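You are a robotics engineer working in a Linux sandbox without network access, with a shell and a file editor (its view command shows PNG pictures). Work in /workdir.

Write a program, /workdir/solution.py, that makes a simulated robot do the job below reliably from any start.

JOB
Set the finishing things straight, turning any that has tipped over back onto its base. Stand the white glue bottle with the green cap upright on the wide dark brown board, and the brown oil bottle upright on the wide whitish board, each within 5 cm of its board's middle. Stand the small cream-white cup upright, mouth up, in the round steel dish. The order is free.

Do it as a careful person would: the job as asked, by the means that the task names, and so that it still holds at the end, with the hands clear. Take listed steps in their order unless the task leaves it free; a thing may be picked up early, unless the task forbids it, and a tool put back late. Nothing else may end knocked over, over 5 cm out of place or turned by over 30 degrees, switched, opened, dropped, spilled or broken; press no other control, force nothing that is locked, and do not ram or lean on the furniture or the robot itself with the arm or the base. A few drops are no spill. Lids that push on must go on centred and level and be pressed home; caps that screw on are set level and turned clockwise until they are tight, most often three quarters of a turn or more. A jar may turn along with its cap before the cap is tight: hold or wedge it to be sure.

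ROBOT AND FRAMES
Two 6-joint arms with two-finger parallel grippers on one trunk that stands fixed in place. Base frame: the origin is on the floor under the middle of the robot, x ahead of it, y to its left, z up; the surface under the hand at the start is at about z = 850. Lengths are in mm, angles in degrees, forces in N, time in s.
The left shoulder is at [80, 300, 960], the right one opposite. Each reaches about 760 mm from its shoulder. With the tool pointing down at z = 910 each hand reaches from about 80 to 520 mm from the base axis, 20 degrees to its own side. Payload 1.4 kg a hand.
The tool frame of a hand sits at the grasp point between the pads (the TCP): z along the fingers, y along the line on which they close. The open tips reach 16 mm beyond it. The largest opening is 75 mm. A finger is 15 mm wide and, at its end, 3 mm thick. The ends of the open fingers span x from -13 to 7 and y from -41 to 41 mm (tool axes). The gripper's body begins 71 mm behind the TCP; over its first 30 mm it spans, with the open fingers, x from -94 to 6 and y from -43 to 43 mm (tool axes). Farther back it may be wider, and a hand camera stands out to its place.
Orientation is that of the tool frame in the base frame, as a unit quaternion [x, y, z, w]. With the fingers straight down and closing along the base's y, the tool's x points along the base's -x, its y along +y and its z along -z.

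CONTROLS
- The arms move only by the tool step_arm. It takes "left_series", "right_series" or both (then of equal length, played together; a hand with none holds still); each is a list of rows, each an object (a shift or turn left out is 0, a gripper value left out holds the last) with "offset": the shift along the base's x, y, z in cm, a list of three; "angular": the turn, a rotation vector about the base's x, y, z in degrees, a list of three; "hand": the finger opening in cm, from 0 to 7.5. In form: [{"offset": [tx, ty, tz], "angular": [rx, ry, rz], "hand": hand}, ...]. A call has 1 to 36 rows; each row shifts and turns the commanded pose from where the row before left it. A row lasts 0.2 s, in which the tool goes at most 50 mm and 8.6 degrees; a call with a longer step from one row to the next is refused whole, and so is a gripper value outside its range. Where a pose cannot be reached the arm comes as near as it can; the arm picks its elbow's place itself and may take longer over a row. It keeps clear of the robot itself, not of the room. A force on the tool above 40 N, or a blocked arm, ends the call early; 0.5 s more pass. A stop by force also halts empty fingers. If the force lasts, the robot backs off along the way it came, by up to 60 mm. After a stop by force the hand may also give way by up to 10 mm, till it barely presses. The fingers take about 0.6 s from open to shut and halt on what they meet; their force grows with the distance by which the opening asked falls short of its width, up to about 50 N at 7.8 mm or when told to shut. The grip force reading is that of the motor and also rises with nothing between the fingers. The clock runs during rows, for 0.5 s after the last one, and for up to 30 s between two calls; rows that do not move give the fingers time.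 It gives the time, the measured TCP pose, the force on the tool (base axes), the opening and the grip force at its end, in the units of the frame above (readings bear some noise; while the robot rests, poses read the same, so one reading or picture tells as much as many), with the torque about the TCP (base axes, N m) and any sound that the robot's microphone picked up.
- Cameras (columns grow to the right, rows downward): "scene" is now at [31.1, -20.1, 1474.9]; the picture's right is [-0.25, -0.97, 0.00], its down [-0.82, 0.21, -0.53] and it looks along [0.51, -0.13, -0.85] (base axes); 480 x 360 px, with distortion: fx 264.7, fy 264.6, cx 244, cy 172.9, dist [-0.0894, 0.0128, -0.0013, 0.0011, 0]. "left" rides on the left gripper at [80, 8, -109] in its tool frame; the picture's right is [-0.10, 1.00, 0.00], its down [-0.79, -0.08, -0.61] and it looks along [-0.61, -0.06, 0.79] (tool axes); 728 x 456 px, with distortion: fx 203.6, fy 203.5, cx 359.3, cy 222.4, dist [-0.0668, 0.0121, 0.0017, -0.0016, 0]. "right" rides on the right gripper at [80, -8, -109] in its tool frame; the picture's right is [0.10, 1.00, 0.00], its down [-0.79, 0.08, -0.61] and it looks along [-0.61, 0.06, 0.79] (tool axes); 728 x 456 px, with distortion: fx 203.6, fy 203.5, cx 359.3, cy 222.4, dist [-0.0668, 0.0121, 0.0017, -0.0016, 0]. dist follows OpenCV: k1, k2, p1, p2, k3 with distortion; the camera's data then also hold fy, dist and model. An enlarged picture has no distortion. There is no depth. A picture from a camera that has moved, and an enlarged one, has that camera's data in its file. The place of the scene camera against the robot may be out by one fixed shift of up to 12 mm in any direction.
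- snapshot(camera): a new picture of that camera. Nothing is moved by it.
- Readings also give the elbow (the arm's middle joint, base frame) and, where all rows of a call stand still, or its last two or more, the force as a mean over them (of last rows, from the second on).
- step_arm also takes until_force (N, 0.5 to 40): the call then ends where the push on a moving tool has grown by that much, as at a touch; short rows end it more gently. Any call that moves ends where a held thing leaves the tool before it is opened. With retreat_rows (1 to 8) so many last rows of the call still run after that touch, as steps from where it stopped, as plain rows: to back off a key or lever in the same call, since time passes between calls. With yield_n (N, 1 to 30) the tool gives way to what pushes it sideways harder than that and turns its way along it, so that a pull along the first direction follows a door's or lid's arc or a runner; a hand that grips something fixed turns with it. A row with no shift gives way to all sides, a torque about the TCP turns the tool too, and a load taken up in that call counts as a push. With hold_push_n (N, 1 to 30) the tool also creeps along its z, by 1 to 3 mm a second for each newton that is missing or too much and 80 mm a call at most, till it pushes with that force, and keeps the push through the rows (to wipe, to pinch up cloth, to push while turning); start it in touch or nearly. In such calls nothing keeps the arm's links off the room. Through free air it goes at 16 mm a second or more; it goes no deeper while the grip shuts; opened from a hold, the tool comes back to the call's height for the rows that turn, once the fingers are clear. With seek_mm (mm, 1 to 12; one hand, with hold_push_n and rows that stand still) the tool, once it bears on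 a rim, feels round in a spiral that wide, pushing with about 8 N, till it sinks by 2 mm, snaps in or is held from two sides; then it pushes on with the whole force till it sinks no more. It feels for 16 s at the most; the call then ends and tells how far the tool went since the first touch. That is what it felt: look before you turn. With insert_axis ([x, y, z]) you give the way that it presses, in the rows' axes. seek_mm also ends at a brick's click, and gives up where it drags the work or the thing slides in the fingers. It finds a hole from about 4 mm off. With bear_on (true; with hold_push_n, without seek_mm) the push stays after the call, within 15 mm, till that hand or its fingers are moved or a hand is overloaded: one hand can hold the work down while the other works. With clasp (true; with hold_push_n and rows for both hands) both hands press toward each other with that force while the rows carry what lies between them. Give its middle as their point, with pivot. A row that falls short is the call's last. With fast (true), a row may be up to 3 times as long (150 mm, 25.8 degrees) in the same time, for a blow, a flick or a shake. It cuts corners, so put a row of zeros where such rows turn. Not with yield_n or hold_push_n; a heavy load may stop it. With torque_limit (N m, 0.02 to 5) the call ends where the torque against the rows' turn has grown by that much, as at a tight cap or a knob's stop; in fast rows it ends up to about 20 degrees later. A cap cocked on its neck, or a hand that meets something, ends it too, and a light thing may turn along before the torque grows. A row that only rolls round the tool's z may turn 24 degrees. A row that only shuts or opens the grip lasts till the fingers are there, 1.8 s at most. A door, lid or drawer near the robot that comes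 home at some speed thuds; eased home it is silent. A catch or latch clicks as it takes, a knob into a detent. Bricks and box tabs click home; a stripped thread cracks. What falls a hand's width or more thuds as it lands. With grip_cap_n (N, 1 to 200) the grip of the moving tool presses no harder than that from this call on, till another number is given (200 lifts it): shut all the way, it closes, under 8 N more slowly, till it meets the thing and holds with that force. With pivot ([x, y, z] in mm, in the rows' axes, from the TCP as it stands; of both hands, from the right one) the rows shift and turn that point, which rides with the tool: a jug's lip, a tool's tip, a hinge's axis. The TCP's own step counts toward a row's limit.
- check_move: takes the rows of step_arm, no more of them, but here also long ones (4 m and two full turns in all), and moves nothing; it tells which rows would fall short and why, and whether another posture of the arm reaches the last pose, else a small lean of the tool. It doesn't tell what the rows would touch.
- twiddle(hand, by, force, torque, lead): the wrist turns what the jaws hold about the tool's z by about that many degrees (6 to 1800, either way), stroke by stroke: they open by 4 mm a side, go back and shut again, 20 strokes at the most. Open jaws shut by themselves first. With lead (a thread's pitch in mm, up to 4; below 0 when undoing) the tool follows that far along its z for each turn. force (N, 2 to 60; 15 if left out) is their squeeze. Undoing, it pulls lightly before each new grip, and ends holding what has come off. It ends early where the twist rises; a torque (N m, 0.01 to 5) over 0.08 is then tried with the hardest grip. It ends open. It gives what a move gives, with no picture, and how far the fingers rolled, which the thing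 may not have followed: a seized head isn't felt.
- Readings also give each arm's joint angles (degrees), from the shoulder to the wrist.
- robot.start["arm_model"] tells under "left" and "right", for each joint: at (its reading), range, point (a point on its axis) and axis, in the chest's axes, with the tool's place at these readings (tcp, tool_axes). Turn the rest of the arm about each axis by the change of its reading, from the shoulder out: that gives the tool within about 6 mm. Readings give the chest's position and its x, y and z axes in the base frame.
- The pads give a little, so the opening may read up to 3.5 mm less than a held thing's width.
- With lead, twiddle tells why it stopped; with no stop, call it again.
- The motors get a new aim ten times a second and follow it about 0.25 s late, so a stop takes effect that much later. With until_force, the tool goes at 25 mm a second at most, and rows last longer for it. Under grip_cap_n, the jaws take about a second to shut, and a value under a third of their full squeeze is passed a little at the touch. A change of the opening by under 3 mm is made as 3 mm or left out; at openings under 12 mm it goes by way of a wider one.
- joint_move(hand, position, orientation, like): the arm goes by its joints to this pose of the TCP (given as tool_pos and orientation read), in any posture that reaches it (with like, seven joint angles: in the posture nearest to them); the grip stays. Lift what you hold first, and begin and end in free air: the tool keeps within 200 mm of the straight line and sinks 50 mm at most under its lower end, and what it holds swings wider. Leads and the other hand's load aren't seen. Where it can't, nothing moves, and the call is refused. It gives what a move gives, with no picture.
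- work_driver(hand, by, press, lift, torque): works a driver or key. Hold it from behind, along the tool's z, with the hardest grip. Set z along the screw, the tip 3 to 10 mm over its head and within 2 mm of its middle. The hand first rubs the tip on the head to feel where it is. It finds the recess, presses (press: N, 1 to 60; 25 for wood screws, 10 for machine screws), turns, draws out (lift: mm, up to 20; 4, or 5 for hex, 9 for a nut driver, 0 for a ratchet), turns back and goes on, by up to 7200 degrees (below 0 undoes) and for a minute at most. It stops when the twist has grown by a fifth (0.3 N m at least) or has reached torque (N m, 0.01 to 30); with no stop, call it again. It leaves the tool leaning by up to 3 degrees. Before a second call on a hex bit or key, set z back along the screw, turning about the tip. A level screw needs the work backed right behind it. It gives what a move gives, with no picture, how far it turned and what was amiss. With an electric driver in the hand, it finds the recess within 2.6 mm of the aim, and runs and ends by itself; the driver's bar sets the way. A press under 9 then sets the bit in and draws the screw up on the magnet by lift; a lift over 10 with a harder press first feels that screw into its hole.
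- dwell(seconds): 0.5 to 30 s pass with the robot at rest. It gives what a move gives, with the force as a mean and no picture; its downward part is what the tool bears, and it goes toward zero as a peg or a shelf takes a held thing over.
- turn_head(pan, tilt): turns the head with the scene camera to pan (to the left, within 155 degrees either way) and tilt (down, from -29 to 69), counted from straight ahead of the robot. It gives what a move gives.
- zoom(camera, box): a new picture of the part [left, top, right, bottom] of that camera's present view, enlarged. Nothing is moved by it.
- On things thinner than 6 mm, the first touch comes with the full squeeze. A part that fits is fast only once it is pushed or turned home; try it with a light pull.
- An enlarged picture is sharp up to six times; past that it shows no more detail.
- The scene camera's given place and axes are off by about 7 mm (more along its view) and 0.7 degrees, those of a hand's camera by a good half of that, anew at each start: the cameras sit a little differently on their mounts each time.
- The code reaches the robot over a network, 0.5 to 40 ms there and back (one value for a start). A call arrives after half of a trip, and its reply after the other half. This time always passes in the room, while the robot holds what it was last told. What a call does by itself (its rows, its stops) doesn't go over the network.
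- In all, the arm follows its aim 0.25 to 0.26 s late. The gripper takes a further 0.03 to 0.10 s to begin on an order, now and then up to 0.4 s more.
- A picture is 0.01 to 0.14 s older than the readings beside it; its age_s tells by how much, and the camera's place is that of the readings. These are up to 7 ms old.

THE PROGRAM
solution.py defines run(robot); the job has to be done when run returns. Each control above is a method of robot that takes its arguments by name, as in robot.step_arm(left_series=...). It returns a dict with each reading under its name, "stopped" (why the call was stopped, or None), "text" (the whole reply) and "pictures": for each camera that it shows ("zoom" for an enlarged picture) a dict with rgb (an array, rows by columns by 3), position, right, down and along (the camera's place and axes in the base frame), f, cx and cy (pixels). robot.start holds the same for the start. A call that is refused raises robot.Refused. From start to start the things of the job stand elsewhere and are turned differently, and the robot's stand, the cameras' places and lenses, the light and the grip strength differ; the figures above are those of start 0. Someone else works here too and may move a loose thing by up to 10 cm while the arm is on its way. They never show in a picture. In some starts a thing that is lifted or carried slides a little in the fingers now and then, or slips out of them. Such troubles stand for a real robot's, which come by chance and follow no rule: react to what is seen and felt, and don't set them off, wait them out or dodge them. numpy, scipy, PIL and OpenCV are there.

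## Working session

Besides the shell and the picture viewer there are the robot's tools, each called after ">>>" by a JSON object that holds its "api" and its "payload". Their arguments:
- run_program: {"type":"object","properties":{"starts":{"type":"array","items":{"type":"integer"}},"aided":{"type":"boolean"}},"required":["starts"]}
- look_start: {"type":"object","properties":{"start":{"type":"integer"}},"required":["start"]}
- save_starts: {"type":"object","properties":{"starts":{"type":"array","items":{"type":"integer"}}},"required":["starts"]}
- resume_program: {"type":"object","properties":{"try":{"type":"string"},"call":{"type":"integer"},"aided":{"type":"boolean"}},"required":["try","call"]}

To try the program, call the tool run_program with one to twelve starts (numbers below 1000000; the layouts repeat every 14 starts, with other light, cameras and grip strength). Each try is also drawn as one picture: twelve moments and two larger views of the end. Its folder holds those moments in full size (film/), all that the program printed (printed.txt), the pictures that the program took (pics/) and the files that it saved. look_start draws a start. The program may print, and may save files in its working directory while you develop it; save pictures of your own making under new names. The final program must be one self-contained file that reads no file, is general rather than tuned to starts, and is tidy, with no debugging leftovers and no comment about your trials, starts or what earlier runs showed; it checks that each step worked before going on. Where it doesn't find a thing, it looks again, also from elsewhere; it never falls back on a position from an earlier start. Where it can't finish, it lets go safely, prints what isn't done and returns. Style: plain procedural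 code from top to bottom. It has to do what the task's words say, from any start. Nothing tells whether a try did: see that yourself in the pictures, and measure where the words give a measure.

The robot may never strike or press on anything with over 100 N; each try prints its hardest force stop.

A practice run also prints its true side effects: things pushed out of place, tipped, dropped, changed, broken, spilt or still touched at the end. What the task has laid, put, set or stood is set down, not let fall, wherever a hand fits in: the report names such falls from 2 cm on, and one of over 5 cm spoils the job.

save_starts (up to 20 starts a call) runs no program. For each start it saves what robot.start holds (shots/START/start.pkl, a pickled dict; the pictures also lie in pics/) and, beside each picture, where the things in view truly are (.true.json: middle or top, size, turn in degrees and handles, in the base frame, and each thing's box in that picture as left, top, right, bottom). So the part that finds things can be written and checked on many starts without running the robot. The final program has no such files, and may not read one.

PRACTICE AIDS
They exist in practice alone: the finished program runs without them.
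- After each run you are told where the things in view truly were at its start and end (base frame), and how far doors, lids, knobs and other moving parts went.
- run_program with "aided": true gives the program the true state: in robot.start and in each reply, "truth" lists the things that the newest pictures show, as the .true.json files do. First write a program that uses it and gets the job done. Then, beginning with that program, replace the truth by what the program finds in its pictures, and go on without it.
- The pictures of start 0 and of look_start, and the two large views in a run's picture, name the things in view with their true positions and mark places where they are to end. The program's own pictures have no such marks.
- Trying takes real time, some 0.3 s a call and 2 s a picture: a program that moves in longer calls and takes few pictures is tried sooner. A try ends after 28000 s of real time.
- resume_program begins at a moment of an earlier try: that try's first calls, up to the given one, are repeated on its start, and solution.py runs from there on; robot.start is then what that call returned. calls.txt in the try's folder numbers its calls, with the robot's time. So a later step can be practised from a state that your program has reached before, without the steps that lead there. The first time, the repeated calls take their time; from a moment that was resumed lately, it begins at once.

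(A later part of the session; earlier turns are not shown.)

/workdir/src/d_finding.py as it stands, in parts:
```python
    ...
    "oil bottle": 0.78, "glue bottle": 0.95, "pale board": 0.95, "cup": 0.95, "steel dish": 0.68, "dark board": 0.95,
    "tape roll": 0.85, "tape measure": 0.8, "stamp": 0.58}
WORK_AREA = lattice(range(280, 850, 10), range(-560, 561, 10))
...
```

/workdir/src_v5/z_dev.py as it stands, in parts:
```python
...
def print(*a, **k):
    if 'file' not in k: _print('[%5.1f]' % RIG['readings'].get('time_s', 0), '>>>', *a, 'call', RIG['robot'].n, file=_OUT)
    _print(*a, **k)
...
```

```bash
cd /workdir; for s in 87 1064 1098 1120 1073 1116; do echo "== $s"; grep -E '>>>|!!|measure|missing \[.+\]|rival|bench|head shift|front edge|END' runs/023_start$s/dev.txt | cut -c1-150 | head -42; done
```

```text
== 87
[ 16.2] head shift [ -0.   -0.  -14.2]
[ 16.2] front edge 364
[ 16.2]   measure #0 oil bottle sc 1.05 (0.64+0.31) [574.1 151.9 945.8] tilt 0 err [10.1 -3.1  1.8] ttilt 0
[ 16.2]   measure #1 glue bottle sc 1.44 (0.71+0.74) [ 507.  -259.7  880. ] tilt 90 err [16.  -6.7  1. ] ttilt 90
[ 16.2]   measure #2 pale board sc 1.39 (0.76+0.57) [711.1 277.7 860.1] tilt 0 err [11.1 -2.3  0.1] ttilt 0
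[ 16.2]   measure #3 cup sc 1.32 (0.71+0.58) [484.4  22.7 891.8] tilt 44 err [11.4 -4.3  0.8] ttilt 46
[ 16.2]   measure #4 steel dish sc 1.03 (0.59+0.37) [ 648.9 -282.4  871.1] tilt 0 err [17.9 -4.4  0.1] ttilt 0
[ 16.2]   measure #5 dark board sc 1.23 (0.61+0.61) [715.5   7.7 861.2] tilt 0 err [15.5 -2.3  0.2] ttilt 0
[ 16.2]   measure #6 tape roll sc 1.36 (0.79+0.46) [580.4  36.6 874.1] tilt 0 err [13.4 -3.4  0.1] ttilt 0
[ 16.2]   search tape measure 1.23 next 0.11 [ 517.2 -114.   882.5] tilt 0 0.9s
[ 16.2]   measure #7 tape measure sc 1.10 (0.59+0.47) [ 515.  -114.4  882.5] tilt 0 err [15.  -4.4 -0.5] ttilt 1
[ 16.2]   measure #8 stamp sc 1.12 (0.72+0.24) [528.1 166.9 889. ] tilt 0 err [13.1 -3.1 -0. ] ttilt 0
[ 16.2]   measure #9 stamp sc 0.58 (0.21+0.45) [679.1 349.3 889. ] tilt 0 err [164.1 179.3   0. ] ttilt 0
[ 16.2]   measure #10 stamp sc 0.57 (0.19+0.48) [672.3 281.2 889. ] tilt 0 err [157.3 111.2   0. ] ttilt 0
[ 37.6]   bench right sc 0.60 [ 9.5 -3.9  3.2] [-1.  -1.6  2.7]
[ 52.6]   bench left sc 0.56 [ 13.2  -1.9 -16. ] [0.5 4.8 0.8]
[235.9]   measure #29 glue bottle sc 1.34 (0.73+0.55) [725.5   6.4 957.9] tilt 0 err [14.5 -1.6  1.9] ttilt 0
[249.0]   rival best 0.43 tilt 87
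[321.6]   measure #40 cup sc 1.46 (0.85+0.49) [ 646.6 -283.4  888. ] tilt 2 err [17.6 -4.4  1. ] ttilt 0
[321.6]   measure #41 steel dish sc 0.99 (0.64+0.20) [ 648.5 -282.3  871.1] tilt 0 err [17.5 -4.3  0.1] ttilt 0
[321.6] >>> Both bottles and the cup stand upright on their places. call 185
[321.6] END cpu 75 calls 185
== 1064
[ 16.3] head shift [0.  0.  5.1]
[ 16.3] front edge 316
[ 16.3]   measure #0 oil bottle sc 1.02 (0.60+0.33) [529.3 111.6 945.8] tilt 0 err [15.3  6.6  1.8] ttilt 0
[ 16.3]   measure #1 glue bottle sc 1.52 (0.72+0.84) [ 365.8 -270.5  880.1] tilt 90 err [18.8  1.5  0.1] ttilt 90
[ 16.3]   measure #2 pale board sc 1.49 (0.75+0.74) [610.5 236.  860.3] tilt 0 err [14.5  7.   0.3] ttilt 0
[ 16.3]   measure #3 cup sc 1.23 (0.69+0.46) [439.1 -18.  891.5] tilt 43 err [16.1  5.   0.5] ttilt 46
[ 16.3]   measure #4 steel dish sc 0.98 (0.59+0.28) [ 535.  -373.5  871.1] tilt 0 err [22.   3.5  0.1] ttilt 0
[ 16.3]   measure #5 dark board sc 1.37 (0.64+0.77) [734.  -83.6 861.3] tilt 0 err [20.   7.4  0.3] ttilt 0
[ 16.3]   measure #6 tape roll sc 1.34 (0.79+0.43) [534.6  -3.9 874.1] tilt 0 err [17.6  6.1  0.1] ttilt 0
[ 16.3]   search tape measure 1.12 next -0.01 [ 471.4 -155.1  882.5] tilt 0 0.9s
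[ 16.3]   measure #7 tape measure sc 1.06 (0.61+0.38) [ 469.7 -155.6  882.5] tilt 0 err [19.7  4.4 -0.5] ttilt 1
[ 16.3]   measure #8 stamp sc 1.08 (0.70+0.22) [482.5 126.4 889. ] tilt 0 err [17.5  6.4  0. ] ttilt 0
[ 16.3]   measure #9 stamp sc 0.69 (0.29+0.47) [520.1 203.5 889. ] tilt 0 err [55.1 83.5  0. ] ttilt 0
[ 16.3]   measure #10 stamp sc 0.54 (0.15+0.51) [508.5 266.5 889. ] tilt 0 err [ 43.5 146.5   0. ] ttilt 0
[ 37.9]   bench right sc 0.55 [15.8  2.6 -8.6] [-0.6  2.9 -0.6]
[ 52.6]   bench left sc 0.65 [13.  7. -2.] [ 0.8 -0.1 -0.2]
[226.4]   measure #29 glue bottle sc 1.41 (0.74+0.62) [741.9 -78.  957.9] tilt 0 err [19.9  8.   1.9] ttilt 0
[238.0]   rival best 0.55 tilt 172
[308.6]   measure #40 cup sc 1.38 (0.81+0.45) [ 535.7 -376.   888. ] tilt 2 err [21.7  4.   1. ] ttilt 0
[308.6]   measure #41 cup sc 1.40 (0.80+0.51) [ 535.6 -376.1  887.9] tilt 1 err [21.6  3.9  0.9] ttilt 0
[308.6] >>> Both bottles and the cup stand upright on their places. call 184
[308.6] END cpu 70 calls 184
== 1098
[ 16.2] head shift [-0.  -0.  -7.9]
[ 16.2] front edge 396
[ 16.2]   measure #0 oil bottle sc 0.97 (0.57+0.31) [612.1  97.5 945.9] tilt 0 err [-1.9 -7.5  1.9] ttilt 0
[ 16.2]   measure #1 glue bottle sc 1.34 (0.62+0.76) [ 540.5 -318.2  880.3] tilt 90 err [ -0.5 -15.2   1.3] ttilt 90
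[ 16.2]   measure #2 pale board sc 1.45 (0.70+0.78) [684.  239.5 860.4] tilt 0 err [-3.  -9.5  0.4] ttilt 0
[ 16.2]   measure #3 cup sc 1.14 (0.58+0.56) [514.9 -38.4 887.1] tilt 28 err [ -8.1 -15.4  -3.9] ttilt 46
[ 16.2]   measure #4 steel dish sc 0.90 (0.55+0.25) [ 691.  -308.8  871.1] tilt 0 
[ 16.2]   measure #5 dark board sc 1.20 (0.59+0.62) [757.  -42.7 861.3] tilt 0 err [ 0.  -9.7  0.3] ttilt 0
[ 16.2]   measure #6 tape roll sc 1.29 (0.74+0.45) [616.3 -19.1 874.2] tilt 0 err [-0.7 -9.1  0.2] ttilt 0
[ 16.2]   search tape measure 1.15 next 0.60 [ 552.4 -170.7  882.5] tilt 0 0.9s
[ 16.2]   measure #7 tape measure sc 1.10 (0.62+0.41) [ 550.2 -171.   882.5] tilt 0 
[ 16.2]   measure #8 stamp sc 1.00 (0.65+0.20) [565.6 112.3 889. ] tilt 0 err [ 0.6 -7.7  0. ] ttilt 0
[ 16.2]   measure #9 stamp sc 0.52 (0.18+0.42) [589.8 290.6 889. ] tilt 0 err [ 24.8 170.6   0. ] ttilt 0
[ 16.2]   measure #10 stamp sc 0.52 (0.18+0.42) [590.  290.8 889. ] tilt 0 err [ 25.  170.8   0. ] ttilt 0
[ 39.2]   bench right sc 0.61 [  1.3 -15.8 -19. ] [-3.   4.6  0.9]
[ 54.2]   bench left sc 0.52 [  3.1  -0.4 -14.8] [-0.3  4.  -1.5]
[142.0]   measure #20 oil bottle sc 1.07 (0.68+0.25) [679.1 233.8 965.9] tilt 1 err [-2.9 -8.2  1.9] ttilt 0
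[213.7]   !! call 117 stopped in row 5 (right hand): the arm was blocked; the commanded pose is now the measured one | right joints allow a turn about
[264.9]   measure #34 glue bottle sc 1.32 (0.69+0.59) [748.3 -54.2 958. ] tilt 1 err [ 1.3 -9.2  2. ] ttilt 0
[276.4]   rival best 0.69 tilt 47
[276.4] >>> Trouble: the cup lies otherwise than it seemed call 148
[287.6]   measure #38 cup sc 1.30 (0.68+0.60) [520.1 -31.5 891.9] tilt 44 err [-2.9 -8.5  0.9] ttilt 46
[287.6]   measure #39 steel dish sc 0.24 (0.18+0.01) [ 756.  -261.7  871. ] tilt 0 err [66.  34.3 -0. ] ttilt 0
[299.6]   measure #41 cup sc 1.25 (0.63+0.61) [519.5 -31.7 892. ] tilt 47 err [-3.5 -8.7  1. ] ttilt 46
[314.8]   rival best 0.27 tilt 162
[385.5]   measure #52 cup sc 1.19 (0.69+0.42) [ 691.7 -313.3  888.1] tilt 2 err [  1.7 -13.3   1.1] ttilt 0
[385.5]   measure #53 steel dish sc 0.83 (0.58+0.08) [ 690.6 -308.4  871. ] tilt 0 err [  0.6 -12.4   0. ] ttilt 0
[385.5] >>> Both bottles and the cup stand upright on their places. call 203
[385.5] END cpu 103 calls 203
== 1120
[ 16.0] head shift [-0. -0. -8.]
[ 16.0] front edge 304
[ 16.0]   measure #0 oil bottle sc 0.95 (0.57+0.30) [520.5 111.4 945.9] tilt 0 err [6.5 6.4 1.9] ttilt 0
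[ 16.0]   measure #1 glue bottle sc 1.47 (0.70+0.81) [ 354.9 -270.1  880.1] tilt 90 err [7.9 1.9 0.1] ttilt 90
[ 16.0]   measure #2 pale board sc 1.47 (0.74+0.73) [601.2 237.9 860.7] tilt 0 err [5.2 8.9 0.7] ttilt 0
[ 16.0]   measure #3 cup sc 1.14 (0.62+0.48) [429.1 -18.2 891.6] tilt 42 err [6.1 4.8 0.6] ttilt 46
[ 16.0]   measure #4 steel dish sc 1.15 (0.71+0.31) [ 523.1 -371.7  871.1] tilt 0 err [10.1  5.3  0.1] ttilt 0
[ 16.0]   measure #5 dark board sc 1.35 (0.62+0.78) [722.4 -82.1 861.1] tilt 0 err [8.4 8.9 0.1] ttilt 0
[ 16.0]   measure #6 tape roll sc 1.27 (0.75+0.41) [524.3  -3.7 874.2] tilt 0 err [7.3 6.3 0.2] ttilt 0
[ 16.0]   search tape measure 1.10 next -1.00 [ 460.  -154.4  882.5] tilt 0 0.9s
[ 16.0]   measure #7 tape measure sc 1.04 (0.57+0.41) [ 458.6 -155.2  882.5] tilt 0 err [ 8.6  4.8 -0.5] ttilt 1
[ 16.0]   measure #8 stamp sc 1.07 (0.69+0.23) [473.2 127.2 889. ] tilt 0 err [8.2 7.2 0. ] ttilt 0
[ 16.0]   measure #9 stamp sc 0.69 (0.25+0.53) [510.8 204.8 889. ] tilt 0 err [45.8 84.8  0. ] ttilt 0
[ 16.0]   measure #10 stamp sc 0.55 (0.17+0.50) [499.9 272.7 889. ] tilt 0 err [ 34.9 152.7   0. ] ttilt 0
[ 38.4]   bench right sc 0.52 [  6.1   2.9 -10.6] [-0.1  2.3 -0.1]
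[ 53.0]   bench left sc 0.62 [1.7 7.7 0.3] [ 1.   0.2 -0.4]
[133.7]   measure #20 oil bottle sc 1.04 (0.66+0.23) [606.8 241.5 965.9] tilt 0 err [6.8 9.5 1.9] ttilt 0
[220.9]   measure #30 glue bottle sc 1.37 (0.71+0.62) [726.4 -77.9 957.9] tilt 0 err [9.4 8.1 1.9] ttilt 0
[232.3]   rival best 0.52 tilt 172
[310.2]   measure #41 cup sc 1.43 (0.81+0.52) [ 524.3 -373.   887.9] tilt 1 err [9.3 6.  0.9] ttilt 0
[310.2]   measure #42 steel dish sc 1.13 (0.72+0.27) [ 523.1 -371.7  871.1] tilt 0 err [10.1  5.3  0.1] ttilt 0
[310.2] >>> Both bottles and the cup stand upright on their places. call 180
[310.2] END cpu 72 calls 180
== 1073
[ 16.1] head shift [0.  0.  5.6]
[ 16.1] front edge 404
[ 16.1]   measure #0 oil bottle sc 1.05 (0.57+0.42) [620.8 105.9 945.9] tilt 0 err [6.8 0.9 1.9] ttilt 0
[ 16.1]   measure #1 glue bottle sc 1.49 (0.73+0.77) [ 549.1 -308.6  880.1] tilt 90 err [ 8.1 -5.6  1.1] ttilt 90
[ 16.1]   measure #2 pale board sc 1.46 (0.73+0.73) [750.9 259.1 860.1] tilt 0 err [4.9 4.1 0.1] ttilt 0
[ 16.1]   measure #3 cup sc 1.24 (0.60+0.66) [527.7 -23.9 891.9] tilt 47 err [ 4.7 -0.9  0.9] ttilt 46
[ 16.1]   measure #4 steel dish sc 1.04 (0.62+0.32) [ 677.9 -342.   871.1] tilt 0 
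[ 16.1]   measure #5 dark board sc 1.17 (0.60+0.56) [749.2 -59.2 861.2] tilt 0 err [7.2 0.8 0.2] ttilt 0
[ 16.1]   measure #6 tape roll sc 1.30 (0.77+0.43) [623.7  -9.8 874.1] tilt 0 err [6.7 0.2 0.1] ttilt 0
[ 16.1]   search tape measure 1.19 next 0.69 [ 560.5 -162.4  882.5] tilt 0 1.0s
[ 16.1]   measure #7 tape measure sc 1.10 (0.63+0.39) [ 558.  -162.6  882.5] tilt 0 
[ 16.1]   measure #8 stamp sc 1.10 (0.69+0.27) [572.7 121.4 889. ] tilt 0 err [7.7 1.4 0. ] ttilt 0
[ 38.3]   bench right sc 0.55 [ 4.4 -8.9 -7.5] [ 1.1  3.9 -1.3]
[ 53.0]   bench left sc 0.58 [ 4.2  4.9 -0.3] [ 3.9 -0.4 -1.6]
[139.9]   measure #18 oil bottle sc 1.22 (0.69+0.44) [756.  256.9 965.9] tilt 0 err [6.  3.9 1.9] ttilt 0
[242.5]   measure #30 glue bottle sc 1.38 (0.71+0.64) [754.1 -49.7 957.9] tilt 0 err [9.1 0.3 1.9] ttilt 0
[258.9]   rival best 0.32 tilt 54
[281.7]   !! call 152 stopped in row 8 (right hand): the held thing left the tool; the commanded pose is now the measured one | right joints allow a t
[284.0] >>> Trouble: the right arm was stopped: stopped in row 8 (right hand): the held thing left the tool; the commanded pose is now the measured on
[289.2]   measure #36 cup sc 1.17 (0.57+0.60) [522.2  -5.9 888.1] tilt 31 err [ 1.2 -4.9 -2.9] ttilt 43
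[305.9]   measure #38 cup sc 1.18 (0.56+0.66) [525.5  -1.2 891.7] tilt 44 err [ 4.5 -0.2  0.7] ttilt 43
[320.6]   rival best 0.31 tilt 177
[358.6]   measure #46 tape roll sc 1.30 (0.76+0.42) [627.7  -9.6 874.1] tilt 0 err [6.7 0.4 0.1] ttilt 0
[392.1]   measure #50 cup sc 1.29 (0.74+0.45) [ 678.8 -342.6  887.9] tilt 1 err [ 8.8 -2.6  0.9] ttilt 0
[392.1]   measure #51 steel dish sc 0.96 (0.64+0.16) [ 678.  -342.3  871.1] tilt 0 err [ 9.  -3.3  0.1] ttilt 0
[392.1] >>> Both bottles and the cup stand upright on their places. call 213
[392.1] END cpu 97 calls 213
== 1116
[ 16.0] head shift [-0.  -0.  -9.5]
[ 16.0] front edge 300
[ 16.0]   measure #0 oil bottle sc 1.16 (0.60+0.53) [517.6 106.8 945.8] tilt 0 err [3.6 1.8 1.8] ttilt 0
[ 16.0]   measure #1 glue bottle sc 1.53 (0.74+0.82) [ 442.1 -305.1  880.1] tilt 90 err [ 1.1 -2.1  1.1] ttilt 90
[ 16.0]   measure #2 pale board sc 1.38 (0.66+0.75) [563.6 237.1 860.5] tilt 0 err [3.6 3.1 0.5] ttilt 0
[ 16.0]   measure #3 cup sc 1.31 (0.65+0.67) [424.4 -21.7 891.3] tilt 42 err [1.4 1.3 0.3] ttilt 46
[ 16.0]   measure #4 steel dish sc 1.19 (0.67+0.45) [ 565.7 -344.7  871.1] tilt 0 err [ 1.7 -0.7  0.1] ttilt 0
[ 16.0]   measure #5 dark board sc 1.37 (0.64+0.77) [729.  -97.3 861.2] tilt 0 err [4.  0.7 0.2] ttilt 0
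[ 16.0]   measure #6 tape roll sc 1.27 (0.71+0.50) [519.9  -8.7 874.2] tilt 0 err [2.9 1.3 0.2] ttilt 0
[ 16.0]   search tape measure 1.06 next 0.71 [ 452.8 -158.7  882.5] tilt 0 0.9s
[ 16.0]   measure #7 tape measure sc 1.00 (0.58+0.35) [ 452.5 -159.7  882.5] tilt 0 err [ 2.5  0.3 -0.5] ttilt 1
[ 16.0]   measure #8 stamp sc 1.04 (0.63+0.30) [470.1 122.9 889. ] tilt 0 err [5.1 2.9 0. ] ttilt 0
[ 38.5]   bench right sc 0.47 [ 1.9 -2.8 -7.3] [-1.8  0.9 -1. ]
[ 53.0]   bench left sc 0.64 [2.1 6.9 1.5] [ 2.3 -0.5  1.4]
[135.2]   measure #18 oil bottle sc 1.22 (0.66+0.51) [568.4 229.7 965.8] tilt 0 err [4.4 3.7 1.8] ttilt 0
[213.8]   measure #28 glue bottle sc 1.42 (0.70+0.72) [730.8 -90.  957.9] tilt 0 err [ 4.8 -0.   1.9] ttilt 0
[224.5]   rival best 0.49 tilt 102
[294.0]   measure #39 cup sc 1.43 (0.81+0.52) [ 567.2 -345.7  887.7] tilt 1 err [ 1.2 -0.7  0.7] ttilt 0
[294.0]   measure #40 steel dish sc 1.08 (0.65+0.32) [ 565.5 -344.8  871.1] tilt 0 err [ 1.5 -0.8  0.1] ttilt 0
[294.0] >>> Both bottles and the cup stand upright on their places. call 172
[294.0] END cpu 69 calls 172
```

```bash
cd /workdir; grep -h 'measure #.* stamp sc' runs/0{1,2}*/dev.txt | python -c "
import sys,re
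import numpy as np
T=[];F=[]
for l in sys.stdin:
    m=re.search(r'sc ([\d.-]+) \(([\d.-]+)\+([\d.-]+)\).*err \[(.*?)\]',l)
    if not m: continue
    e=np.array(m[4].split(),float); (T if np.linalg.norm(e)<30 else F).append((float(m[1]),float(m[2]),float(m[3])))
print(len(T),sorted(T)[:12]); print(len(F),sorted(F)[-8:])"
```

```text
34 [(0.58, 0.36, 0.15), (0.7, 0.41, 0.25), (0.74, 0.51, 0.09), (0.88, 0.56, 0.2), (0.91, 0.57, 0.22), (0.92, 0.6, 0.19), (0.94, 0.64, 0.14), (0.96, 0.57, 0.3), (0.97, 0.63, 0.19), (0.97, 0.64, 0.18), (0.99, 0.64, 0.21), (0.99, 0.65, 0.19)]
10 [(0.52, 0.18, 0.42), (0.52, 0.18, 0.42), (0.54, 0.15, 0.51), (0.55, 0.17, 0.5), (0.57, 0.19, 0.48), (0.58, 0.21, 0.45), (0.69, 0.25, 0.53), (0.69, 0.29, 0.47)]
```

```bash
cd /workdir; sed -i 's/"stamp": 0.58}/"stamp": 0.7}/' src/d_finding.py; rm -rf src_v6; cp -r src src_v6; dev/build.sh final; awk 'length>120{print FILENAME": "FNR}' solution.py; python -m pyflakes solution.py 2>&1 | head; grep -n 'open(\|pickle\|truth' solution.py
```

```text
1262 solution.py
python3.13: No module named pyflakes
```

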